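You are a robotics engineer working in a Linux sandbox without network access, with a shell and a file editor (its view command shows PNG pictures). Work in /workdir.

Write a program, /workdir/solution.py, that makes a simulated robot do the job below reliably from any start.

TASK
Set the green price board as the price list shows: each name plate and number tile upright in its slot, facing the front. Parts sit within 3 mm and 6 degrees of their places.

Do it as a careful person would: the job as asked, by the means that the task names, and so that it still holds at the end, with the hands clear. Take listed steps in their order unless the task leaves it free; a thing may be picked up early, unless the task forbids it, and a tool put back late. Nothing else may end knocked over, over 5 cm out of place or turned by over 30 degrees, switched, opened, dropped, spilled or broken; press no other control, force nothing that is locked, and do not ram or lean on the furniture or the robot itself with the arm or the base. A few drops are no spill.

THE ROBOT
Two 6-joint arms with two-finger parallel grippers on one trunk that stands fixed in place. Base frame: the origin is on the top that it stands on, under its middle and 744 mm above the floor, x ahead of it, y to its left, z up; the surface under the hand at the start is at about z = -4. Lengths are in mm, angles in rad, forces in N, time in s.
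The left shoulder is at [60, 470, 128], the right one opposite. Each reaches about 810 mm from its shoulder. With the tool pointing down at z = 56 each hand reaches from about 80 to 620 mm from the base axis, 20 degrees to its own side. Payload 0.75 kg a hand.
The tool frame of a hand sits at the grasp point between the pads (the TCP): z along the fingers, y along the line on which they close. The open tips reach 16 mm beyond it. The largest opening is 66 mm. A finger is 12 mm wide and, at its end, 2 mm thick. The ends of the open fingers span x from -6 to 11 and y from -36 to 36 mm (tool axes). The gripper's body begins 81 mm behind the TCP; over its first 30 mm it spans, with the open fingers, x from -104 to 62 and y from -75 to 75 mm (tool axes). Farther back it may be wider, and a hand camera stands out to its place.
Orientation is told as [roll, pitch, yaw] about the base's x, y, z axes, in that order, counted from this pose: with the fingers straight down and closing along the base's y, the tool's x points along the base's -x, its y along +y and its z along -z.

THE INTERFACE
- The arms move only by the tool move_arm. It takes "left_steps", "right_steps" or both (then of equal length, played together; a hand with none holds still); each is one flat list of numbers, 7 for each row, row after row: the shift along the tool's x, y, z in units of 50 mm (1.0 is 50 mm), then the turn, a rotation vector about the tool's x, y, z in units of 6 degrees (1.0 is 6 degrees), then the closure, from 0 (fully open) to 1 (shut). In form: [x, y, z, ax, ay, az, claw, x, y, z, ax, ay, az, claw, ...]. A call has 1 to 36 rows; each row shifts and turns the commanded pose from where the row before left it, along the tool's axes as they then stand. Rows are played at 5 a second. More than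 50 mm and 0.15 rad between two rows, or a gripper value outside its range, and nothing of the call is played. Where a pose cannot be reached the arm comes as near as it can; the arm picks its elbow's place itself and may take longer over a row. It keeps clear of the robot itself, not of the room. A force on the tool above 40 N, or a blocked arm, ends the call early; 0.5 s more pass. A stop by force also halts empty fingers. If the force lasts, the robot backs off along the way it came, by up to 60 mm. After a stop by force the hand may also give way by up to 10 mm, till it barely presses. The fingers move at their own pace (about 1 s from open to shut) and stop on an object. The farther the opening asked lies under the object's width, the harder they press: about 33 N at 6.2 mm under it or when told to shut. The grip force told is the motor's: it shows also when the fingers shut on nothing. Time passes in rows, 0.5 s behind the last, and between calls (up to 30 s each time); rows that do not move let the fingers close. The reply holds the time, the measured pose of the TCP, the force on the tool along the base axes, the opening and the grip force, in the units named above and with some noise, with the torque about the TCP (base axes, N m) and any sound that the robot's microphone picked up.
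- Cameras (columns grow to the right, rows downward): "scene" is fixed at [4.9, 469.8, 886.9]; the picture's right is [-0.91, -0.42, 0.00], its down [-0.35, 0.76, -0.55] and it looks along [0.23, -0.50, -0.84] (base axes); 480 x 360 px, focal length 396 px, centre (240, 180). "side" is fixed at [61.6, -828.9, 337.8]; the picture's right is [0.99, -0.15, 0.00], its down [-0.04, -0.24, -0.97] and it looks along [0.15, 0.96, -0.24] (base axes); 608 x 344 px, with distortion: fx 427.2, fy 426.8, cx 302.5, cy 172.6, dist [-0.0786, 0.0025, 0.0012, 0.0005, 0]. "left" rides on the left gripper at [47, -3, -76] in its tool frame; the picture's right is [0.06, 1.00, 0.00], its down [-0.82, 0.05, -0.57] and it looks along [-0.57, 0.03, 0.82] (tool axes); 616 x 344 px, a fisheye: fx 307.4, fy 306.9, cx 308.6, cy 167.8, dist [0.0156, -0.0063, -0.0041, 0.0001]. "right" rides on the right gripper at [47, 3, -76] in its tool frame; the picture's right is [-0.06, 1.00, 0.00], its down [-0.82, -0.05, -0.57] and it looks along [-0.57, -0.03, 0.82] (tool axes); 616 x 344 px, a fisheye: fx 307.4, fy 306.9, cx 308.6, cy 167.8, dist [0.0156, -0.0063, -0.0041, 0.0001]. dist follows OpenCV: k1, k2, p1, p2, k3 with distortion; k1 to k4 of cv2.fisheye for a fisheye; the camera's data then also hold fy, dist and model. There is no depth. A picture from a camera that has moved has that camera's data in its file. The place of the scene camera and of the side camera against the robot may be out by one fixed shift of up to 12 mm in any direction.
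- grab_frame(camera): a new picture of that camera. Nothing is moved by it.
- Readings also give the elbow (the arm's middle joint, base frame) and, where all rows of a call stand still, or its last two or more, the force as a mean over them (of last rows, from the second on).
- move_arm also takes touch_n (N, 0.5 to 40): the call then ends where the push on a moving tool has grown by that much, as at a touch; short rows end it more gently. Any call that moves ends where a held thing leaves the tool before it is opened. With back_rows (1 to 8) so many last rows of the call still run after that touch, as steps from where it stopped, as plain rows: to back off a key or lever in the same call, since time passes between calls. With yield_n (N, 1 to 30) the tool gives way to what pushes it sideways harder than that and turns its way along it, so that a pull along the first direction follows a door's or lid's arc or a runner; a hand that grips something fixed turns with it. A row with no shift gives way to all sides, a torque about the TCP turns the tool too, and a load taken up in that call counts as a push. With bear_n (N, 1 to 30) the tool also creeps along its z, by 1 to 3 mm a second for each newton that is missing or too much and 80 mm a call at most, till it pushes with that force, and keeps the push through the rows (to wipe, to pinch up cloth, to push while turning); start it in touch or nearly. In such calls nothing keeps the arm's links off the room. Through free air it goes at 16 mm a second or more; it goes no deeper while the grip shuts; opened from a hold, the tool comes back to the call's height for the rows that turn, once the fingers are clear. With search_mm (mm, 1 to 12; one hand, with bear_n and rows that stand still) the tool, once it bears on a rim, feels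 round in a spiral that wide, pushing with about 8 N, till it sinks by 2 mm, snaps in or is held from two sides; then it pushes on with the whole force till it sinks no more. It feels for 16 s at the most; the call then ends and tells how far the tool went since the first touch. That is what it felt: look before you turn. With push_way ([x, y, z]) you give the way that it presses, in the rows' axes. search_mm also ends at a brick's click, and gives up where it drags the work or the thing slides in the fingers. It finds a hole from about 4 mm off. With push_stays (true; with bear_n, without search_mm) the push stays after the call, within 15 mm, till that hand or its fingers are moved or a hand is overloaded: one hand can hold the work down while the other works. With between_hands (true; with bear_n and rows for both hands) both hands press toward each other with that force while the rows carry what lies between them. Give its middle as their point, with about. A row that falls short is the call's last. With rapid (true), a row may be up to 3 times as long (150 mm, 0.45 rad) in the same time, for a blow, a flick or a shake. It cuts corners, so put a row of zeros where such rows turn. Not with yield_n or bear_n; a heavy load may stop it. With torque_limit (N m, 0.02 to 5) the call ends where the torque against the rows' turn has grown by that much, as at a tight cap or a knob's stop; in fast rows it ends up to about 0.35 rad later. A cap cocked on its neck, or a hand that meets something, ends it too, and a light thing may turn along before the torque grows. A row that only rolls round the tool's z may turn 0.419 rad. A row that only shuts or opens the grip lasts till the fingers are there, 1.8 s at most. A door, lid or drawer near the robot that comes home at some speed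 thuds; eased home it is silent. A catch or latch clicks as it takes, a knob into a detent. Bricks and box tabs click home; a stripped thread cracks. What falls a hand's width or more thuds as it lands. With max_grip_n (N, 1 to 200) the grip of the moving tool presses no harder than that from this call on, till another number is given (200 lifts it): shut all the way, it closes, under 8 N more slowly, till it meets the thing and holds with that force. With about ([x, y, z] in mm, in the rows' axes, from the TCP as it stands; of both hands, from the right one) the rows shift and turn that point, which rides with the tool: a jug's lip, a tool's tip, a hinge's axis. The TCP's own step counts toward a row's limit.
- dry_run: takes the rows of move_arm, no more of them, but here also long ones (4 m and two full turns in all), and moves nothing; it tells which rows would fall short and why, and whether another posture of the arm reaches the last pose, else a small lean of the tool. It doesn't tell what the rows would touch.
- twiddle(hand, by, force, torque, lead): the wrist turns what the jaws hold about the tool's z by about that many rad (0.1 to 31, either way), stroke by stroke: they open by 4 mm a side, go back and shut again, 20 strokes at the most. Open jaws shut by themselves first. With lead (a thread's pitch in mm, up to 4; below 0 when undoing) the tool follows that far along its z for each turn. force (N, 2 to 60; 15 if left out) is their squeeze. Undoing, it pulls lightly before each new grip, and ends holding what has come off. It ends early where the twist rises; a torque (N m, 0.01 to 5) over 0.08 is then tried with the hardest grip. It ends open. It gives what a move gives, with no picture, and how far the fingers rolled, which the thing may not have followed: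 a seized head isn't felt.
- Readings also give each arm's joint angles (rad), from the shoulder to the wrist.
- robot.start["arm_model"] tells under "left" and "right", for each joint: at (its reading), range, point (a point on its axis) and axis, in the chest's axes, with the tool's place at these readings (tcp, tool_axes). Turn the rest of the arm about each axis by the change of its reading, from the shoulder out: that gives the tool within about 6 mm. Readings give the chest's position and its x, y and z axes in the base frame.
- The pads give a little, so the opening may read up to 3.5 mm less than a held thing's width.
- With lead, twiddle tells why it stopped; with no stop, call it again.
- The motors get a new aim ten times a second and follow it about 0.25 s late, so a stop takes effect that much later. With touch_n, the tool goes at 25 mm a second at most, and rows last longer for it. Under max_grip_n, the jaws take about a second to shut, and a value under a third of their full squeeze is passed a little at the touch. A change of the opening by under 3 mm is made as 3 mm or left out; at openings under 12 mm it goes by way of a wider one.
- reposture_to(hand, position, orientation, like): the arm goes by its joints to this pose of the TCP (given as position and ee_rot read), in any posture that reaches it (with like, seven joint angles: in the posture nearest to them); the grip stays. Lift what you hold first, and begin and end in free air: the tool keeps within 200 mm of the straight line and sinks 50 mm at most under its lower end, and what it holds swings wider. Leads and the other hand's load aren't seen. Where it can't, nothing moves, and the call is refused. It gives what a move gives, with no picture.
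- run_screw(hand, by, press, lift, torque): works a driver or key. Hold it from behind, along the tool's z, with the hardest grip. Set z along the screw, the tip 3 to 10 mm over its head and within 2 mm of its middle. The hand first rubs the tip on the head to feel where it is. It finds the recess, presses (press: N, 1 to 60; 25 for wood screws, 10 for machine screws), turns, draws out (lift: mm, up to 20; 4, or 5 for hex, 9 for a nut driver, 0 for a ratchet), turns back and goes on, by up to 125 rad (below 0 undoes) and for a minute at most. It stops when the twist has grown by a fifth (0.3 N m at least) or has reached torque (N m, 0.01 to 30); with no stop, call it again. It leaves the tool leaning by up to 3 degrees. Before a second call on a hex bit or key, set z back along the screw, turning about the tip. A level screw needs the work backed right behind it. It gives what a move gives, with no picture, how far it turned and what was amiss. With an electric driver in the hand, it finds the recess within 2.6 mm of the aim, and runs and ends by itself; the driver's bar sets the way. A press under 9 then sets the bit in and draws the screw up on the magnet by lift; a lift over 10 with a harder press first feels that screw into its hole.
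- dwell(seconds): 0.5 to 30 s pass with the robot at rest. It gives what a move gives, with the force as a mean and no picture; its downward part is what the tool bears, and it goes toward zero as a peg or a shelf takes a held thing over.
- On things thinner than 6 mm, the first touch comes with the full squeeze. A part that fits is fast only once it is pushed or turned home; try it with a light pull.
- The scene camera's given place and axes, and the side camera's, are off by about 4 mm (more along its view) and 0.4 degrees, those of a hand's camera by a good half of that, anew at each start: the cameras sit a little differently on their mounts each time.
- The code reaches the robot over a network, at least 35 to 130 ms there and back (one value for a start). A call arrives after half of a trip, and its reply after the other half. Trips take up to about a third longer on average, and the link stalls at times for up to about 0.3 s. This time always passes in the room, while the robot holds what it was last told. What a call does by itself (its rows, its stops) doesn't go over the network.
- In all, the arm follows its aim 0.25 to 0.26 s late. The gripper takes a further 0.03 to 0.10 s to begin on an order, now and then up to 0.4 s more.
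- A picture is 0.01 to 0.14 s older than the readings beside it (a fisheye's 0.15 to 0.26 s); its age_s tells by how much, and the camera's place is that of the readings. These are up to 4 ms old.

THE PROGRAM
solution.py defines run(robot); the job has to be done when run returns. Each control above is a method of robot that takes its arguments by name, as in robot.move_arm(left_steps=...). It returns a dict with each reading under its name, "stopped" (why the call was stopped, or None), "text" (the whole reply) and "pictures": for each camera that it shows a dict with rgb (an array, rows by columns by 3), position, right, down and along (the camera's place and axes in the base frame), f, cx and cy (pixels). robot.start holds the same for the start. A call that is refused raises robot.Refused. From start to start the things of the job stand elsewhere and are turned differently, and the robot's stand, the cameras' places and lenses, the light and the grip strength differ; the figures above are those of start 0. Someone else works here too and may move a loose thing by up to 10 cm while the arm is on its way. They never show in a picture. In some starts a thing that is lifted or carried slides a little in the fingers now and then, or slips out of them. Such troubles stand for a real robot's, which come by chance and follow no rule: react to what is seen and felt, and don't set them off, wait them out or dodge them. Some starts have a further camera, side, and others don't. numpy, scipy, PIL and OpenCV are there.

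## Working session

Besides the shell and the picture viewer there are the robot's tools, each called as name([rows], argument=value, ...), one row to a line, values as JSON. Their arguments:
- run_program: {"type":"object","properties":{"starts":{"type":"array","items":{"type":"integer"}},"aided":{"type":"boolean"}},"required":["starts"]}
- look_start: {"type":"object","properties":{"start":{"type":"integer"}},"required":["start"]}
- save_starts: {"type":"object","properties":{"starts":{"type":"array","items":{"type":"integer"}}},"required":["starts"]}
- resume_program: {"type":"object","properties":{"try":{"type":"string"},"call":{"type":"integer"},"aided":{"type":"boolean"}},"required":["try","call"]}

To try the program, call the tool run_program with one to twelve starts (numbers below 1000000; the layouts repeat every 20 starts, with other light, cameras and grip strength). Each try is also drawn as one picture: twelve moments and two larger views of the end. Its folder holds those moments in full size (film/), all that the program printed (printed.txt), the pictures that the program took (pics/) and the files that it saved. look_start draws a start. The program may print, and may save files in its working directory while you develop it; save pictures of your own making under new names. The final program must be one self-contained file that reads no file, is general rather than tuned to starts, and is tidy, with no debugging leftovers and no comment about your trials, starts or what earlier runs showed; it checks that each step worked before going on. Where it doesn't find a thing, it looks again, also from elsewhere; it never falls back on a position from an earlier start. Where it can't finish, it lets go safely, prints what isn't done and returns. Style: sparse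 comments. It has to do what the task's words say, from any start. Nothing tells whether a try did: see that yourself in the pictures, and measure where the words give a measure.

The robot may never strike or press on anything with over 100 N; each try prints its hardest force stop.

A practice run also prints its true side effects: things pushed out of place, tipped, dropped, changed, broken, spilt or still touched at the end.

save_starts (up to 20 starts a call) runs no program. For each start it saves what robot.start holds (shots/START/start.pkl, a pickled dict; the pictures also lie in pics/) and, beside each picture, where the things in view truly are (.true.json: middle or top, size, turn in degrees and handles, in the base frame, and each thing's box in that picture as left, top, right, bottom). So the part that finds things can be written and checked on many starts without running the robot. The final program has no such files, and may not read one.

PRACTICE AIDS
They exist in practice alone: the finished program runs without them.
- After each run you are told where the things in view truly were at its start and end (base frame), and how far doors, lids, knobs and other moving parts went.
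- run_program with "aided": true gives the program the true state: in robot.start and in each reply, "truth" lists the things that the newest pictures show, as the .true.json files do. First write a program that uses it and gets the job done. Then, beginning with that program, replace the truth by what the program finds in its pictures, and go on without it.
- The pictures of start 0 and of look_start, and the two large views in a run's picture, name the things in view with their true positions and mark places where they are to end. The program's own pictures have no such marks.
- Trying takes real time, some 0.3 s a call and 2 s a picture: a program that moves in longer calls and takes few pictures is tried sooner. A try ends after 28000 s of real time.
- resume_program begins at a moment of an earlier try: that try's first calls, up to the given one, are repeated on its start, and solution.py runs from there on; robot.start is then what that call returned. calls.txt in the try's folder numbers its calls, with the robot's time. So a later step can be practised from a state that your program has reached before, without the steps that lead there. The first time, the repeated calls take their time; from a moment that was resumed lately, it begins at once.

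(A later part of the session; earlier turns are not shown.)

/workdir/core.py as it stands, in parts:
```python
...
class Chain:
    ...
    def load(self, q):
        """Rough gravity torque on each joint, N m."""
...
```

run_program(starts=[300,301,302,303,304,305])

```text
start 300: the program ran to its end; ended at 537 s after 337 calls; force stops 0; side effects: none; picture: runs/032_start300/film.png
truly, at the start (base frame, mm): price board middle [312.0, 19.0, 53.0], turned -99.0 degrees; kiwi name plate middle [369.0, 284.0, 56.0], turned -96.0 degrees; number zero tile middle [247.0, -206.0, 26.0], turned -106.0 degrees; number seven tile middle [323.0, -275.0, 46.0], turned -106.0 degrees; number five tile middle [266.0, -307.0, 36.0], turned -106.0 degrees; avocado name plate middle [232.0, 298.0, 26.0], turned -96.0 degrees; number one tile middle [222.0, -294.0, 26.0], turned -106.0 degrees; number four tile middle [279.0, -262.0, 36.0], turned -106.0 degrees; number eight tile middle [311.0, -319.0, 46.0], turned -106.0 degrees; lime name plate middle [277.0, 293.0, 36.0], turned -96.0 degrees; number zero tile middle [234.0, -250.0, 26.0], turned -106.0 degrees; number five tile middle [254.0, -351.0, 36.0], turned -106.0 degrees; number nine tile middle [298.0, -363.0, 46.0], turned -106.0 degrees; number six tile middle [335.0, -230.0, 46.0], turned -106.0 degrees; price list middle [525.0, 81.0, 125.0], turned -96.0 degrees; number three tile middle [291.0, -218.0, 36.0], turned -106.0 degrees
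truly, at the end (base frame, mm): price board middle [312.0, 19.0, 53.0], turned -99.0 degrees; kiwi name plate middle [276.0, 112.0, 31.0], turned -99.0 degrees; number zero tile middle [258.0, -2.0, 31.0], turned -99.0 degrees; number seven tile middle [250.0, -58.0, 31.0], turned -99.0 degrees; number five tile middle [348.0, -74.0, 95.0], turned -99.0 degrees; avocado name plate middle [325.0, 104.0, 63.0], turned -99.0 degrees; number one tile middle [308.0, -11.0, 63.0], turned -99.0 degrees; number four tile middle [299.0, -65.0, 63.0], turned -99.0 degrees; number eight tile middle [293.0, -107.0, 63.0], turned -99.0 degrees; lime name plate middle [375.0, 97.0, 95.0], turned -99.0 degrees; number zero tile middle [357.0, -19.0, 95.0], turned -99.0 degrees; number five tile middle [243.0, -100.0, 31.0], turned -99.0 degrees; number nine tile middle [342.0, -115.0, 95.0], turned -99.0 degrees; number two tile middle [210.0, -339.0, 26.0], turned -106.0 degrees; lemon name plate middle [323.0, 289.0, 46.0], turned -96.0 degrees; plate holder middle [300.0, 291.0, 17.0], turned -96.0 degrees
The price board is set.

start 301: the program ran to its end; ended at 540 s after 319 calls; force stops 0; side effects: none; picture: runs/032_start301/film.png
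truly, at the start (base frame, mm): price board middle [268.0, 47.0, 54.0], turned -109.0 degrees; kiwi name plate middle [379.0, 380.0, 57.0], turned -78.0 degrees; number zero tile middle [93.0, -187.0, 27.0], turned -84.0 degrees; number seven tile middle [190.0, -222.0, 47.0], turned -84.0 degrees; number five tile middle [149.0, -273.0, 37.0], turned -84.0 degrees; avocado name plate middle [244.0, 351.0, 27.0], turned -78.0 degrees; number one tile middle [103.0, -278.0, 27.0], turned -84.0 degrees; number four tile middle [144.0, -228.0, 37.0], turned -84.0 degrees; number eight tile middle [195.0, -268.0, 47.0], turned -84.0 degrees; lime name plate middle [289.0, 360.0, 37.0], turned -78.0 degrees; number zero tile middle [98.0, -233.0, 27.0], turned -84.0 degrees; number five tile middle [154.0, -319.0, 37.0], turned -84.0 degrees; number nine tile middle [200.0, -314.0, 47.0], turned -84.0 degrees; number six tile middle [184.0, -177.0, 47.0], turned -84.0 degrees; price list middle [512.0, -39.0, 126.0], turned -95.0 degrees; number three tile middle [139.0, -182.0, 37.0], turned -84.0 degrees
truly, at the end (base frame, mm): price board middle [268.0, 47.0, 54.0], turned -109.0 degrees; kiwi name plate middle [249.0, 145.0, 32.0], turned -109.0 degrees; number zero tile middle [306.0, 3.0, 96.0], turned -108.0 degrees; number seven tile middle [194.0, -19.0, 32.0], turned -109.0 degrees; number five tile middle [288.0, -51.0, 96.0], turned -109.0 degrees; avocado name plate middle [296.0, 128.0, 64.0], turned -109.0 degrees; number one tile middle [259.0, 19.0, 64.0], turned -109.0 degrees; number four tile middle [241.0, -35.0, 64.0], turned -109.0 degrees; number eight tile middle [228.0, -74.0, 64.0], turned -109.0 degrees; lime name plate middle [343.0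, 112.0, 96.0], turned -109.0 degrees; number zero tile middle [211.0, 35.0, 32.0], turned -109.0 degrees; number five tile middle [180.0, -58.0, 32.0], turned -109.0 degrees; number nine tile middle [275.0, -90.0, 96.0], turned -109.0 degrees; lemon name plate middle [334.0, 370.0, 47.0], turned -78.0 degrees; plate holder middle [312.0, 365.0, 18.0], turned -78.0 degrees; number two tile middle [109.0, -324.0, 27.0], turned -83.0 degrees
The price board is set.

start 302: the program ran to its end; ended at 630 s after 363 calls; force stops 0; side effects: none; picture: runs/032_start302/film.png
truly, at the start (base frame, mm): price board middle [306.0, 15.0, 59.0], turned -105.0 degrees; kiwi name plate middle [492.0, 333.0, 62.0], turned -94.0 degrees; number zero tile middle [327.0, -208.0, 32.0], turned -102.0 degrees; number seven tile middle [408.0, -273.0, 52.0], turned -102.0 degrees; number five tile middle [353.0, -308.0, 42.0], turned -102.0 degrees; avocado name plate middle [354.0, 342.0, 32.0], turned -94.0 degrees; number one tile middle [308.0, -298.0, 32.0], turned -102.0 degrees; number four tile middle [363.0, -263.0, 42.0], turned -102.0 degrees; number eight tile middle [398.0, -318.0, 52.0], turned -102.0 degrees; lime name plate middle [400.0, 339.0, 42.0], turned -94.0 degrees; number zero tile middle [318.0, -253.0, 32.0], turned -102.0 degrees; number five tile middle [343.0, -353.0, 42.0], turned -102.0 degrees; number nine tile middle [388.0, -363.0, 52.0], turned -102.0 degrees; number three tile middle [372.0, -218.0, 42.0], turned -102.0 degrees; number six tile middle [417.0, -228.0, 52.0], turned -102.0 degrees; number two tile middle [298.0, -343.0, 32.0], turned -102.0 degrees
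truly, at the end (base frame, mm): price board middle [306.0, 15.0, 59.0], turned -105.0 degrees; kiwi name plate middle [280.0, 111.0, 37.0], turned -105.0 degrees; number zero tile middle [346.0, -28.0, 101.0], turned -105.0 degrees; number seven tile middle [235.0, -55.0, 37.0], turned -105.0 degrees; number five tile middle [331.0, -82.0, 101.0], turned -105.0 degrees; avocado name plate middle [328.0, 98.0, 69.0], turned -105.0 degrees; number one tile middle [298.0, -15.0, 69.0], turned -105.0 degrees; number four tile middle [283.0, -68.0, 69.0], turned -105.0 degrees; number eight tile middle [272.0, -108.0, 69.0], turned -105.0 degrees; lime name plate middle [377.0, 85.0, 101.0], turned -105.0 degrees; number zero tile middle [250.0, -1.0, 37.0], turned -105.0 degrees; number five tile middle [224.0, -95.0, 37.0], turned -105.0 degrees; number nine tile middle [320.0, -122.0, 101.0], turned -106.0 degrees; number two tile middle [298.0, -343.0, 32.0], turned -102.0 degrees; lemon name plate middle [446.0, 336.0, 52.0], turned -94.0 degrees; plate holder middle [423.0, 338.0, 23.0], turned -94.0 degrees
The price board is set.

start 303: the program ran to its end; ended at 580 s after 334 calls; force stops 0; side effects: none; picture: runs/032_start303/film.png
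truly, at the start (base frame, mm): price board middle [261.0, 46.0, 59.0], turned -87.0 degrees; kiwi name plate middle [303.0, 318.0, 62.0], turned -113.0 degrees; number zero tile middle [327.0, -186.0, 32.0], turned -101.0 degrees; number seven tile middle [408.0, -249.0, 52.0], turned -101.0 degrees; number five tile middle [354.0, -285.0, 42.0], turned -101.0 degrees; avocado name plate middle [176.0, 372.0, 32.0], turned -113.0 degrees; number one tile middle [309.0, -276.0, 32.0], turned -101.0 degrees; number four tile middle [363.0, -240.0, 42.0], turned -101.0 degrees; number eight tile middle [399.0, -294.0, 52.0], turned -101.0 degrees; lime name plate middle [218.0, 354.0, 42.0], turned -113.0 degrees; number zero tile middle [318.0, -231.0, 32.0], turned -101.0 degrees; number five tile middle [345.0, -330.0, 42.0], turned -101.0 degrees; number nine tile middle [390.0, -339.0, 52.0], turned -101.0 degrees; price list middle [527.0, 115.0, 132.0], turned -92.0 degrees; number two tile middle [300.0, -321.0, 32.0], turned -101.0 degrees; number six tile middle [417.0, -203.0, 52.0], turned -101.0 degrees
truly, at the end (base frame, mm): price board middle [261.0, 46.0, 59.0], turned -87.0 degrees; kiwi name plate middle [205.0, 129.0, 37.0], turned -87.0 degrees; number zero tile middle [212.0, 13.0, 37.0], turned -87.0 degrees; number seven tile middle [216.0, -43.0, 37.0], turned -87.0 degrees; number five tile middle [219.0, -85.0, 37.0], turned -87.0 degrees; avocado name plate middle [255.0, 131.0, 69.0], turned -87.0 degrees; number one tile middle [263.0, 16.0, 69.0], turned -87.0 degrees; number four tile middle [266.0, -40.0, 69.0], turned -87.0 degrees; number eight tile middle [268.0, -83.0, 69.0], turned -86.0 degrees; lime name plate middle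 [305.0, 134.0, 101.0], turned -87.0 degrees; number zero tile middle [312.0, 18.0, 101.0], turned -87.0 degrees; number five tile middle [315.0, -37.0, 101.0], turned -87.0 degrees; number nine tile middle [318.0, -79.0, 101.0], turned -87.0 degrees; lemon name plate middle [260.0, 336.0, 52.0], turned -113.0 degrees; number two tile middle [300.0, -321.0, 32.0], turned -101.0 degrees; plate holder middle [239.0, 345.0, 23.0], turned -113.0 degrees
The price board is set.

start 304: the program ran to its end; ended at 641 s after 371 calls; force stops 0; side effects: none; picture: runs/032_start304/film.png
truly, at the start (base frame, mm): price board middle [280.0, 62.0, 59.0], turned -75.0 degrees; kiwi name plate middle [368.0, 355.0, 62.0], turned -114.0 degrees; number zero tile middle [301.0, -168.0, 32.0], turned -104.0 degrees; number seven tile middle [380.0, -234.0, 52.0], turned -104.0 degrees; number five tile middle [324.0, -268.0, 42.0], turned -104.0 degrees; avocado name plate middle [241.0, 412.0, 32.0], turned -114.0 degrees; number one tile middle [279.0, -257.0, 32.0], turned -104.0 degrees; number four tile middle [335.0, -224.0, 42.0], turned -104.0 degrees; number eight tile middle [369.0, -279.0, 52.0], turned -104.0 degrees; lime name plate middle [284.0, 393.0, 42.0], turned -114.0 degrees; number zero tile middle [290.0, -213.0, 32.0], turned -104.0 degrees; number five tile middle [313.0, -313.0, 42.0], turned -104.0 degrees; number nine tile middle [358.0, -324.0, 52.0], turned -104.0 degrees; number three tile middle [346.0, -179.0, 42.0], turned -104.0 degrees; number six tile middle [391.0, -190.0, 52.0], turned -104.0 degrees; tile holder middle [330.0, -246.0, 18.0], turned -104.0 degrees
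truly, at the end (base frame, mm): price board middle [280.0, 62.0, 59.0], turned -75.0 degrees; kiwi name plate middle [210.0, 133.0, 37.0], turned -75.0 degrees; number zero tile middle [239.0, 20.0, 37.0], turned -75.0 degrees; number seven tile middle [253.0, -33.0, 37.0], turned -75.0 degrees; number five tile middle [350.0, -8.0, 101.0], turned -75.0 degrees; avocado name plate middle [258.0, 145.0, 69.0], turned -75.0 degrees; number one tile middle [287.0, 34.0, 69.0], turned -75.0 degrees; number four tile middle [302.0, -21.0, 69.0], turned -75.0 degrees; number eight tile middle [312.0, -62.0, 69.0], turned -75.0 degrees; lime name plate middle [306.0, 158.0, 101.0], turned -75.0 degrees; number zero tile middle [335.0, 45.0, 101.0], turned -75.0 degrees; number five tile middle [263.0, -75.0, 37.0], turned -75.0 degrees; number nine tile middle [360.0, -49.0, 101.0], turned -75.0 degrees; lemon name plate middle [326.0, 374.0, 52.0], turned -114.0 degrees; plate holder middle [305.0, 384.0, 23.0], turned -114.0 degrees; number two tile middle [269.0, -302.0, 32.0], turned -104.0 degrees
The price board is set.

start 305: the program ran to its end; ended at 556 s after 340 calls; force stops 0; side effects: none; picture: runs/032_start305/film.png
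truly, at the start (base frame, mm): price board middle [305.0, 6.0, 56.0], turned -95.0 degrees; kiwi name plate middle [321.0, 306.0, 59.0], turned -93.0 degrees; number zero tile middle [318.0, -284.0, 29.0], turned -75.0 degrees; number seven tile middle [418.0, -305.0, 49.0], turned -75.0 degrees; number five tile middle [386.0, -361.0, 39.0], turned -75.0 degrees; avocado name plate middle [183.0, 312.0, 29.0], turned -93.0 degrees; number one tile middle [341.0, -373.0, 29.0], turned -75.0 degrees; number four tile middle [374.0, -317.0, 39.0], turned -75.0 degrees; number eight tile middle [430.0, -350.0, 49.0], turned -75.0 degrees; lime name plate middle [229.0, 310.0, 39.0], turned -93.0 degrees; number zero tile middle [329.0, -328.0, 29.0], turned -75.0 degrees; number five tile middle [397.0, -406.0, 39.0], turned -75.0 degrees; number nine tile middle [442.0, -394.0, 49.0], turned -75.0 degrees; number three tile middle [362.0, -272.0, 39.0], turned -75.0 degrees; number six tile middle [407.0, -261.0, 49.0], turned -75.0 degrees; tile holder middle [380.0, -339.0, 15.0], turned -75.0 degrees
truly, at the end (base frame, mm): price board middle [305.0, 6.0, 56.0], turned -95.0 degrees; kiwi name plate middle [262.0, 97.0, 34.0], turned -95.0 degrees; number zero tile middle [353.0, -28.0, 98.0], turned -94.0 degrees; number seven tile middle [249.0, -75.0, 34.0], turned -95.0 degrees; number five tile middle [348.0, -83.0, 98.0], turned -95.0 degrees; avocado name plate middle [312.0, 92.0, 66.0], turned -95.0 degrees; number one tile middle [303.0, -24.0, 66.0], turned -95.0 degrees; number four tile middle [298.0, -79.0, 66.0], turned -95.0 degrees; number eight tile middle [295.0, -122.0, 66.0], turned -95.0 degrees; lime name plate middle [362.0, 88.0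, 98.0], turned -95.0 degrees; number zero tile middle [253.0, -19.0, 34.0], turned -95.0 degrees; number five tile middle [245.0, -117.0, 34.0], turned -95.0 degrees; number nine tile middle [345.0, -126.0, 98.0], turned -94.0 degrees; number two tile middle [351.0, -418.0, 29.0], turned -75.0 degrees; lemon name plate middle [275.0, 308.0, 49.0], turned -93.0 degrees; tile holder middle [378.0, -340.0, 15.0], turned -75.0 degrees
The price board is set.
```

```bash
cd /workdir && cp solution.py final_032.py && grep -n "R \|TROUBLE" runs/031_start73/notes.txt | cut -c1-220 | tail -90 | head -60
```

```text
135:[131] creep R miss [ 0.2  1.1 -0.4] F[-1.3 -3.6  0.9]
136:[132] seize R right o4.8 True pad [ 0.7  0.  32. ] F[-2.  -4.5  0. ]
141:[136] attempt TROUBLE advance [1] no longer there: price board
147:[139] R MOVED price board 45 
179:[162] attempt TROUBLE advance [1] it is not seated
180:[162] R MOVED price board 33 
193:[169] attempt TROUBLE advance [1] the price board has moved
206:[178] R locate 0.9 [274.9  -2.   36.3] tilt 2 yaw -89 up[-0. -0.  1.] true number zero  [-0.9  0.  -1.3] tilt 0 yaw -89.0
207:[178] way_round R [ 1.3 -0.1 -0.3  0.1] True
208:[178] R END True [275.7  -2.4  34.9] tilt 0 yaw -89 up[0. 0. 1.] true number zero  [-1.7  0.4  0.1] tilt 0 yaw -89.0
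219:[186] seize R right o4.8 True pad [ 0.5 -0.  32. ] F[-0.7  0.1  2.3]
223:[189] R DROP 0.9239120657565334
236:[197] R locate 5.8 [203.5 -51.9  -0.2] tilt 88 yaw -128 up[0. 1. 0.] true number seven [-1.5 -0.1  0.2] tilt 90 yaw -128.0
237:[197] way_round R [ 0.  -3.9 -0.  -3.9] True
251:[207] R locate 16.3 [204.1 -52.2  -0.6] tilt 90 yaw -128 up[0. 1. 0.] true number seven [-2.1  0.2  0.6] tilt 90 yaw -128.0
252:[207] way_round R [ 0.  -7.7 -0.  -7.8] True
253:[207] picks R 215 left span 34.0 upright False pad [ 0.  0. 26.] z [-0. -0. -1.] gap 45.0
260:[218] creep R miss [ 0.  -0.5 -3.2] F[-0.1 -0.8 13.8]
261:[219] seize R left o32.7 False pad [ 0.   3.4 25.8] F[-0.4  1.8  6.5]
264:[221] R MOVED tile holder 66 
267:[224] way_round R [ 1.  -7.7 -0.2 -7.8] True
268:[224] sight R off [ 1.1  0.4  1.1 -0.5  0.3  0.3] [321.9  -1.5 308.4] tilt 45 yaw 0 up[-0.   0.7  0.7] true number seven [-2.9 -0.5 -0.4] tilt 45 yaw -1.0
272:[227] seize R right o4.8 True pad [-0.1  0.  32.7] F[-0.5 -2.3  0.4]
279:[233] attempt TROUBLE advance [2] no longer there: tile holder
316:[257] attempt TROUBLE advance [2] it is not seated
329:[266] R locate 0.2 [276.9 -59.1  36.8] tilt 3 yaw 93 up[0. 0. 1.] true number seven [-1.9  0.1 -1.8] tilt 0 yaw -89.0
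330:[266] way_round R [ 0.8 -0.6  0.1 -0.7] False
331:[266] R END True [277.4 -59.   35. ] tilt 0 yaw -89 up[0. 0. 1.] true number seven [-2.4 -0.   0. ] tilt 0 yaw -89.0
343:[274] seize R right o4.8 True pad [-0.4  0.  32.3] F[-0.3  0.7  6. ]
348:[277] R DROP 0.8521140429729698
362:[285] R locate 2.4 [307.8 -24.3  82.4] tilt 179 yaw -89 up[-0.  0. -1.] true number one t [-1.8 -0.7 -1.4] tilt 1 yaw -89.0
363:[285] way_round R [ 1.1 -1.  -0.2 -0.8] False
364:[285] picks R 424 right span 6.0 upright True pad [ 0.  0. 32.] z [-0.  0. -1.] gap 17.0
371:[307] creep R miss [0.7 0.3 0.9] F[-0.4  0.3  0.1]
372:[308] seize R right o4.8 True pad [ 1.2  0.  30.1] F[-2.2 -3.8  1.8]
374:[309] R MOVED plate holder 59 holding
394:[326] attempt TROUBLE advance [5] it is not seated
407:[335] R locate 1.1 [325.9  -2.   68.6] tilt 178 yaw 92 up[-0. -0. -1.] true number one t [-1.9  0.  -1.6] tilt 0 yaw -90.0
408:[335] way_round R [ 1.  -0.7  0.1 -0.8] False
409:[335] R END True [326.7  -2.   67. ] tilt 0 yaw -89 up[0. 0. 1.] true number one t [-2.7 -0.  -0. ] tilt 0 yaw -90.0
416:[339] attempt TROUBLE drop [33, 0] no longer there: plate holder
435:[348] R MOVED tile holder 73 
446:[356] seize R left o4.8 True pad [-41.4   0.   34.4] F[-0.1 -0.7  2.6]
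464:[372] R END True [274.2 113.   35.1] tilt 0 yaw -89 up[0. 0. 1.] true kiwi name pl [-2.2  1.  -0.1] tilt 0 yaw -89.0
475:[379] seize R left o4.8 True pad [-41.    0.   34.2] F[-0.2 -0.7  2.2]
479:[382] R DROP 0.9732955808638412
492:[390] R locate 4.1 [336.3 114.7  73.2] tilt 32 yaw -89 up[-0.  -0.5  0.8] true avocado name [-1.3 -0.7 -0.2] tilt 33 yaw -89.0
493:[390] way_round R [ 3.8 -0.1 -2.4  0.1] True
494:[390] picks R 21 left span 6.0 upright False pad [-57.   0.  44.] z [-0.  0. -1.] gap 24.0
496:[391] R MOVED price board 58 
500:[394] attempt TROUBLE advance [4] the price board has moved
507:[398] R MOVED tile holder 43 
514:[402] R locate 4.3 [336.3 114.7  73.1] tilt 32 yaw -89 up[-0.  -0.5  0.8] true avocado name [-1.3 -0.7 -0.1] tilt 33 yaw -89.0
515:[402] way_round R [ 3.8 -0.1 -2.5  0.1] True
516:[402] drag R False to [336.3 114.7  73.1]
517:[402] picks R 21 left span 6.0 upright False pad [-57.   0.  44.] z [-0.  0. -1.] gap 24.0
523:[419] creep R miss [ 0.2 -0.3 -4. ] F[-0.5  0.4 14.7]
525:[422] attempt TROUBLE advance [4] the fingers missed it
538:[430] R locate 4.3 [336.3 114.6  73. ] tilt 33 yaw -89 up[ 0.  -0.5  0.8] true avocado name [-1.3 -0.6 -0. ] tilt 33 yaw -89.0
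539:[430] way_round R [ 3.8 -0.1 -2.5  0.1] True
```

```bash
cd /workdir && grep -n "R \|TROUBLE\|force" runs/031_start69/notes.txt | cut -c1-230 | tail -110 | head -70; cat rs.py
```

```text
85:[85] seize R left o4.7 True pad [-0.   0.  33.4] F[0.2 0.1 2.5]
107:[100] attempt TROUBLE advance [1] it is not seated
111:[102] R MOVED price board 61 
115:[104] attempt TROUBLE advance [1] the price board has moved
129:[112] R locate -0.2 [198.9  24.3  30.6] tilt 1 yaw -78 up[-0. -0.  1.] true number zero  [ 4.1  2.7 -0.6] tilt 0 yaw -78.0
130:[112] way_round R [ 1.4 -1.2 -0.1 -1.7] True
131:[112] R END True [199.5  24.7  30.7] tilt 0 yaw -78 up[0. 0. 1.] true number zero  [ 3.5  2.3 -0.7] tilt 0 yaw -78.0
143:[121] seize R right o4.7 True pad [-0.7  0.  32.1] F[0.1 0.1 2. ]
148:[124] R DROP 0.4706837942267401
161:[132] R locate 7.1 [ 242.9 -121.4   -4.8] tilt 91 yaw 98 up[-0. -1. -0.] true number one t [ 3.1  3.4 -0.2] tilt 90 yaw -83.0
162:[132] way_round R [ 0.  -3.7 -0.  -3.4] False
163:[132] picks R 0 
169:[144] creep R miss [ 0.  -0.8 -7.1] F[-1.  -2.3 10.9]
172:[146] drag R True to [ 119.8 -143.1   -4.8]
184:[154] R locate 9.4 [ 131.1 -139.4   -4.5] tilt 89 yaw -80 up[-0. -1.  0.] true number one t [ 2.9  2.4 -0.5] tilt 90 yaw -80.0
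185:[154] way_round R [ 0.  -3.9 -0.  -3.9] False
186:[154] picks R 168 right span 34.0 upright False pad [ 0.  0. 26.] z [ 0.  0. -1.] gap 45.0
191:[167] creep R miss [ 0.3  0.6 -2.8] F[-0.1 -4.  19.4]
192:[168] seize R right o32.9 False pad [ 0.   2.3 25.8] F[ 0.  -8.3 20. ]
197:[175] way_round R [ 0.9 -3.9 -0.2 -3.9] False
198:[175] sight R off [ 0.5 -0.4 -0.  -0.2  0.2  0.6] [219.2  -0.6 309.1] tilt 60 yaw -180 up[0.7 0.5 0.5] true number one t [ 3.8  2.6 -1.1] tilt 119 yaw -1.0
201:[179] R MOVED price board 64 
204:[183] way_round R [ 1.8 -3.9 -0.3 -3.9] True
205:[183] sight R off [ 1.2  0.2  1.3 -0.8 -0.2  0. ] [220.2   1.3 311.1] tilt 70 yaw 179 up[0.9 0.3 0.3] true number one t [ 2.8  3.7 -2.1] tilt 70 yaw 179.0
209:[186] seize R left o4.7 True pad [-0.5  0.  32.3] F[1.  0.6 1.8]
215:[192] attempt TROUBLE advance [5] no longer there: price board
253:[216] attempt TROUBLE advance [5] it is not seated
267:[224] R locate 0.9 [247.8  35.7  62.1] tilt 1 yaw -79 up[-0.  0.  1.] true number one t [ 4.2  2.3 -0.1] tilt 0 yaw -78.0
268:[224] way_round R [ 1.4 -0.7  0.1 -0.8] True
269:[224] R END True [248.2  35.3  62.6] tilt 0 yaw -78 up[0. 0. 1.] true number one t [ 3.8  2.7 -0.6] tilt 0 yaw -78.0
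282:[232] seize R right o4.7 True pad [-0.2  0.  31.8] F[-0.1  0.2  1.5]
286:[235] R DROP 0.7269368021689344
299:[243] R locate 2.4 [287.8  -8.1 108.9] tilt 179 yaw 101 up[ 0.  0. -1.] true number zero  [ 3.2  2.1 -0.9] tilt 0 yaw -79.0
300:[243] way_round R [ 1.1 -1.  -0.3 -0.8] False
301:[243] picks R 445 left span 6.0 upright True pad [ 0.  0. 32.] z [ 0.  -0.1 -1. ] gap 17.0
309:[264] creep R miss [-0.3  0.4 -2.5] F[ 0.5 -1.9  2.5]
310:[265] seize R left o4.7 True pad [-0.2  0.  31. ] F[-0.8  2.6  7.1]
332:[280] attempt TROUBLE advance [9] it is not seated
333:[280] R MOVED price board 66 
337:[282] attempt TROUBLE advance [9] the price board has moved
350:[290] R locate 2.1 [296.9  46.3  94.7] tilt 180 yaw 102 up[-0.  0. -1.] true number zero  [ 4.1  1.7 -0.7] tilt 0 yaw -78.0
351:[290] way_round R [ 1.5 -1.4 -0.1 -1.8] False
352:[290] R END True [296.9  46.1  94.7] tilt 0 yaw -78 up[0. 0. 1.] true number zero  [ 4.1  1.9 -0.7] tilt 0 yaw -78.0
362:[301] seize R left o5.0 True pad [-41.4   0.   35. ] F[-2.8 -0.2 -0.4]
366:[304] R DROP 0.13806291437918472
371:[308] R MOVED plate holder 77 
375:[310] attempt TROUBLE advance [0] the plate holder has moved
384:[319] R locate 1.2 [374.5 427.4  56.1] tilt 1 yaw 107 up[-0. -0.  1.] true kiwi name pl [ 3.5 -0.4 -1.1] tilt 0 yaw -74.0
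385:[319] way_round R [ 0.8 -1.7 -0.7 -1.8] False
395:[330] seize R left o5.0 True pad [-41.4   0.   35.7] F[1.1 0.4 0.1]
413:[346] R END True [175.  138.1  30.6] tilt 0 yaw -78 up[0. 0. 1.] true kiwi name pl [ 4.   2.9 -0.6] tilt 0 yaw -78.0
424:[354] seize R left o5.0 True pad [-41.6   0.   35.6] F[ 2.7 -0.1 -0.1]
428:[357] R DROP 0.20542762669139125
443:[365] R locate 4.1 [255.9 380.2  19.8] tilt 76 yaw -74 up[-0.  -1.   0.2] true avocado name [4.1 0.8 0.2] tilt 74 yaw -74.0
444:[365] way_round R [ 3.4 -0.  -3.2  0. ] True
445:[365] picks R 0 
452:[375] creep R miss [ 0.3  0.4 -8.4] F[-1.4 -1.2 10.4]
455:[377] drag R True to [245.9 362.9  19.8]
469:[385] R locate 4.0 [253.5 374.6  19.8] tilt 75 yaw 107 up[0.  1.  0.3] true avocado name [ 3.5  2.4 -0.8] tilt 76 yaw -74.0
470:[385] way_round R [ 3.8 -0.  -3.4  0. ] False
471:[385] picks R 0 
478:[396] creep R miss [-0.  -0.1 -6.8] F[-1.8  2.1 10.8]
481:[398] drag R True to [240.7 359.3  19.8]
487:[402] R MOVED plate holder 57 
496:[406] R locate 4.0 [243.1 364.9  20.9] tilt 105 yaw -73 up[ 0.   1.  -0.3] true avocado name [ 4.9  0.1 -7.9] tilt 90 yaw -74.0
497:[406] way_round R [ 1.  -0.  -3.5  0. ] False
498:[406] picks R 3 left span 52.0 upright False pad [54.  0. 26.] z [ 0.2  0.1 -1. ] gap 61.0
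506:[420] creep R miss [-0.1 -0.3  0. ] F[-1.6  1.7  0.6]
508:[423] attempt TROUBLE advance [4] the fingers missed it
525:[431] R locate 3.0 [252.4 367.9  22.9] tilt 81 yaw 111 up[-0.   1.   0.2] true avocado name [ 5.6  0.1 -9.9] tilt 90 yaw -70.0
"""rs.py RUN CALL WIDTH [n]: replay locate+picks on the last n pictures up to CALL"""
from loc import *
L=load(sys.argv[1]);i=int(sys.argv[2]);wd=float(sys.argv[3]);ii=[j for j in pics(L) if j<=i][-int((sys.argv[4:] or [4])[0]):]
w,T=traces(L,ii);spot=np.mean([t.camera[:3,3] for t in T],0);P,s=locate(w,T,Part(wd),spot,1000 if len(ii)>8 else 130);print(s,(P@MIDDLE)[:3,3],P[2,:3])
r=R();r.start=L[0][2];job=Job(r);w,arms=state(L,ii[-1]);job.world=w;job.arms=list(arms.values())
re=Rescue(job,Part(wd),w.board.slots[4 if wd>50 else 6]);re.part.clues[:]=0;rel=Relief(w);t0=time.time();pk=re.picks(P,rel);print(len(pk),time.time()-t0)
for a,poses,gap,grip,span,up in pk[:4]: print(a.side,gap,span,up,apply(grip,PAD),poses[1][:3,2])
```

```bash
cd /workdir && sed -n 517,560p runs/031_start73/notes.txt | cut -c1-220; python3 - <<'E'
import pickle
L=pickle.load(open('runs/031_start73/log.pkl','rb'))
for i in range(410,425):
    n,k,r,s=L[i]
    print(i,n,r.get('left_position'),r.get('left_opening'),r.get('left_contact_force'),r.get('left_grip_force'),r.get('stopped'))
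E
```

```text
[402] picks R 21 left span 6.0 upright False pad [-57.   0.  44.] z [-0.  0. -1.] gap 24.0
[403] dry_run ['every row is in reach: ']
[405] glide left to [345.1 167.8 168.4] miss [-0.5  0.7  0.7] F[ 3.3 -4.3  0.2] o66.0
[406] track left price board q0.81 s543 [325.1  28.4 -89. ] z-2.9
[407] glide left to [345.1 167.8 117.4] miss [ 1.  -0.6  0.8] F[-1.   0.4  0.4] o24.0
[410] settle [0.3 0.2 0.6]
[419] creep R miss [ 0.2 -0.3 -4. ] F[-0.5  0.4 14.7]
[422] glide left to [341.7 167.7 122.3] miss [ 0.1 -2.4  0.5] F[-0.5 -0.1 -2.1] o24.0
[422] attempt TROUBLE advance [4] the fingers missed it
[423] glide left to [424.6 112.5 167.5] miss [ 0.6 -2.7  0.7] F[-3.7  4.1 -1.5] o65.7
[424] track left price board q0.73 s358 [324.9  28.4 -89. ] z-2.9
[424] track left plate holder q0.82 s33 [267.2 345.9 -59.2] z-2.9
[425] glide left to [338.5 214.6 185.3] miss [-0.8  1.2 -0.3] F[ 2.8 -3.2  0. ] o65.7
[426] track left price board q0.80 s407 [324.9  28.5 -89. ] z-2.9
[426] track left plate holder q0.94 s79 [267.3 345.9 -59.2] z-2.9
[427] glide left to [251.6 139.7 167.5] miss [-0.1 -0.4  0.8] F[ 1.4 -1.4  1.7] o65.7
[428] track left price board q0.72 s489 [324.8  28.5 -89. ] z-2.9
[428] track left plate holder q0.89 s392 [267.3 346.  -59.2] z-2.9
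[429] glide left to [308.3  18.8 185.3] miss [ 1.2 -1.8 -0.3] F[-2.5  4.5 -1.7] o65.7
[430] track left price board q0.75 s532 [324.9  28.5 -88.9] z-2.9
[430] track left plate holder q0.97 s174 [267.3 346.  -59.2] z-2.9
[430] R locate 4.3 [336.3 114.6  73. ] tilt 33 yaw -89 up[ 0.  -0.5  0.8] true avocado name [-1.3 -0.6 -0. ] tilt 33 yaw -89.0
[430] way_round R [ 3.8 -0.1 -2.5  0.1] True
[430] drag R False to [336.3 114.6  73. ]
[430] picks R 21 left span 6.0 upright False pad [-57.   0.  44.] z [-0. -0. -1.] gap 24.0
[431] dry_run ['every row is in reach: ']
[433] glide left to [345.  167.8 168.2] miss [-2.1  0.8 -0.3] F[ 3.2 -4.5  1.4] o65.7
[434] track left price board q0.81 s538 [325.   28.5 -89. ] z-2.9
[435] glide left to [345.1 167.8 117.2] miss [ 0.   0.3 -1.3] F[ 0.5 -1.2  2. ] o24.3
[435] settle [ 0.   0.3 -1.3]
[446] creep R miss [-1.   0.3 -4. ] F[-1.3  3.3 13.1]
[449] glide left to [343.3 165.9 122.4] miss [-0.8 -0.4  1.5] F[-0.1  0.7 -2.8] o24.3
[449] attempt TROUBLE advance [4] the fingers missed it
[450] glide left to [424.6 112.4 167.6] miss [ 1.3 -1.2  0.9] F[-3.7  4.6 -1.8] o65.7
[451] track left price board q0.70 s346 [324.8  28.5 -89. ] z-2.9
[451] track left plate holder q0.85 s33 [267.1 345.9 -59.2] z-2.9
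[452] glide left to [338.5 214.5 185.4] miss [-2.1  2.  -0.2] F[ 3.2 -3.6 -0.2] o65.7
[453] track left price board q0.78 s398 [324.9  28.5 -89. ] z-2.9
[453] track left plate holder q0.95 s76 [267.2 345.9 -59.2] z-2.9
[454] glide left to [251.5 139.6 167.6] miss [-0.6  0.2 -1.5] F[ 1.2 -0.2  1.3] o65.7
[455] track left price board q0.73 s496 [324.8  28.6 -89. ] z-2.9
[455] track left plate holder q0.93 s396 [267.1 346.  -59.2] z-2.9
[456] glide left to [308.3  18.7 185.4] miss [ 0.8 -1.5  0.6] F[-3.5  4.4 -1.8] o65.7
[457] track left price board q0.76 s539 [324.9  28.5 -88.9] z-2.9
410 move_arm [346.9, 165.1, 118.2] 24.0 [1.4, -1.2, -0.7] 0.0 None
411 move_arm [346.2, 165.4, 114.5] 24.0 [-0.8, 0.3, -0.2] 0.0 None
412 move_arm [345.9, 166.1, 113.3] 24.0 [-1.0, 1.9, -0.3] 0.1 None
413 move_arm [346.3, 165.6, 110.9] 24.0 [0.7, 0.8, 1.3] 0.1 None
414 move_arm [346.5, 165.7, 109.4] 24.0 [-3.1, 1.8, -1.7] 0.1 None
415 move_arm [346.3, 165.2, 108.5] 24.0 [0.6, -1.2, 2.2] 0.0 None
416 move_arm [346.8, 165.0, 107.1] 24.0 [1.3, -1.3, 2.2] 0.1 None
417 move_arm [346.3, 165.4, 105.4] 24.0 [0.3, -0.5, 1.5] 0.1 None
418 move_arm [346.5, 165.3, 103.8] 23.7 [0.0, -0.7, 2.6] 0.0 None
419 move_arm [346.8, 165.3, 103.8] 23.4 [-0.5, 0.4, 14.7] 0.0 None
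420 move_arm [347.4, 165.4, 103.8] 10.2 [-0.7, 1.6, 13.3] 32.3 None
421 move_arm [343.7, 164.9, 103.8] 22.5 [-7.5, 4.0, 16.0] 0.0 None
422 move_arm [343.8, 167.6, 123.2] 24.0 [-0.5, -0.1, -2.1] 0.2 None
423 move_arm [424.4, 111.0, 170.5] 65.7 [-3.7, 4.1, -1.5] 0.0 None
424 grab_frame None None None None None
```

```bash
cd /workdir && sed -n 487,700p runs/031_start69/notes.txt | grep "R \|TROUBLE\|force\|track\|discover" | cut -c1-200 | head -90
```

```text
[402] R MOVED plate holder 57 
[404] track left price board q0.97 s192 [242.1  64.3 -77.9] z-7.5
[404] track left plate holder -
[404] discover left plate holder -
[406] track left price board q0.96 s175 [242.2  64.4 -77.9] z-7.5
[406] track left plate holder -
[406] discover left plate holder -
[406] R locate 4.0 [243.1 364.9  20.9] tilt 105 yaw -73 up[ 0.   1.  -0.3] true avocado name [ 4.9  0.1 -7.9] tilt 90 yaw -74.0
[406] way_round R [ 1.  -0.  -3.5  0. ] False
[406] picks R 3 left span 52.0 upright False pad [54.  0. 26.] z [ 0.2  0.1 -1. ] gap 61.0
[410] track left price board q0.89 s200 [242.1  64.3 -77.9] z-7.5
[410] track left plate holder -
[410] discover left plate holder -
[420] creep R miss [-0.1 -0.3  0. ] F[-1.6  1.7  0.6]
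[423] attempt TROUBLE advance [4] the fingers missed it
[425] track left price board q0.90 s53 [242.1  64.3 -77.9] z-7.5
[425] track left plate holder -
[425] discover left plate holder -
[427] track left price board q0.91 s91 [242.1  64.2 -77.9] z-7.5
[427] track left plate holder -
[427] discover left plate holder -
[429] track left price board q0.97 s237 [242.1  64.3 -77.9] z-7.5
[429] track left plate holder -
[429] discover left plate holder -
[431] track left price board q0.89 s134 [242.2  64.5 -77.9] z-7.5
[431] track left plate holder -
[431] discover left plate holder -
[431] R locate 3.0 [252.4 367.9  22.9] tilt 81 yaw 111 up[-0.   1.   0.2] true avocado name [ 5.6  0.1 -9.9] tilt 90 yaw -70.0
[431] way_round R [ 0.5 -0.  -2.5  0. ] False
[431] drag R False to [252.4 367.9  22.9]
[431] picks R 48 left span 52.0 upright False pad [-25.7  -0.8  26. ] z [ 0.1  0.3 -1. ] gap 63.0
[435] track left price board q0.85 s56 [242.2  64.4 -77.9] z-7.5
[435] track left plate holder -
[435] discover left plate holder -
[455] creep R miss [ 0.2 -0.2 -0.4] F[ 0.5 -0.3  1.5]
[458] attempt TROUBLE advance [4] the fingers missed it
[460] track left price board q0.89 s50 [242.2  64.4 -77.9] z-7.5
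[460] track left plate holder -
[460] discover left plate holder -
[462] track left price board q0.89 s84 [242.2  64.3 -77.9] z-7.5
[462] track left plate holder -
[462] discover left plate holder -
[464] track left price board q0.97 s248 [242.2  64.3 -77.9] z-7.5
[464] track left plate holder -
[464] discover left plate holder -
[466] track left price board q0.80 s126 [242.1  64.4 -77.8] z-7.5
[466] track left plate holder -
[466] discover left plate holder -
[466] R locate 2.4 [264.8 371.5  28.1] tilt 81 yaw 106 up[-0.1  1.   0.1] true avocado name [  8.2   2.5 -15.1] tilt 90 yaw -70.0
[466] way_round R [ 0.  -1.6 -0.  -0.9] True
[466] drag R False to [264.8 371.5  28.1]
[466] picks R 0 
[466] attempt TROUBLE advance [4] a fallen part cannot be gripped
[469] track left price board q0.87 s53 [242.1  64.4 -77.8] z-7.5
[469] track left plate holder -
[469] discover left plate holder -
[471] track left price board q0.92 s71 [242.1  64.3 -77.8] z-7.5
[471] track left plate holder -
[471] discover left plate holder -
[473] track left price board q0.97 s199 [242.1  64.4 -77.8] z-7.5
[473] track left plate holder -
[473] discover left plate holder -
[475] track left price board q0.90 s140 [242.   64.5 -77.8] z-7.5
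[475] track left plate holder -
[475] discover left plate holder -
[475] R locate 2.3 [264.1 377.3  26.8] tilt 94 yaw -74 up[ 0.1  1.  -0.1] true avocado name [  8.9  -3.3 -13.8] tilt 90 yaw -70.0
[475] way_round R [ 0.  -1.2 -0.  -0.7] False
[475] picks R 15 left span 52.0 upright False pad [60.  0. 26.] z [ 0.1 -0.1 -1. ] gap 63.0
[478] track left plate holder -
[478] discover left plate holder -
[488] creep R miss [-0.7 -0.1 -1.9] F[-8.1 -0.1 16.1]
[489] move_arm ['stopped: stopped in row 1 (left hand): the force on the tool passed its limit at 48 N (the readings are from after the stop); the commanded pose is now the measured one', 'stops so fa
[490] attempt TROUBLE advance [4] left arm: stopped in row 1 (left hand): the force on the tool passed its limit at 48 N (the readings are from after the stop); the commanded pose is now the measured 
[493] track left price board q0.83 s47 [242.   64.5 -77.8] z-7.5
[493] track left plate holder -
[493] discover left plate holder -
[495] track left price board q0.89 s62 [242.   64.4 -77.8] z-7.5
[495] track left plate holder -
[495] discover left plate holder -
[497] track left price board q0.97 s186 [242.   64.5 -77.8] z-7.5
[497] track left plate holder -
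[497] discover left plate holder -
[499] track left price board q0.94 s126 [242.   64.4 -77.8] z-7.5
[499] track left plate holder -
[499] discover left plate holder -
[499] R locate 2.2 [265.7 377.5  29.1] tilt 95 yaw 104 up[-0.1 -1.  -0.1] true avocado name [ 10.3  -2.5 -16.1] tilt 90 yaw -71.0
[499] way_round R [ 0.  -0.9 -0.  -1.3] False
[499] drag R False to [265.7 377.5  29.1]
[499] picks R 14 left span 52.0 upright False pad [60.  0. 26.] z [ 0.1 -0.1 -1. ] gap 63.0
[502] track left plate holder -
```

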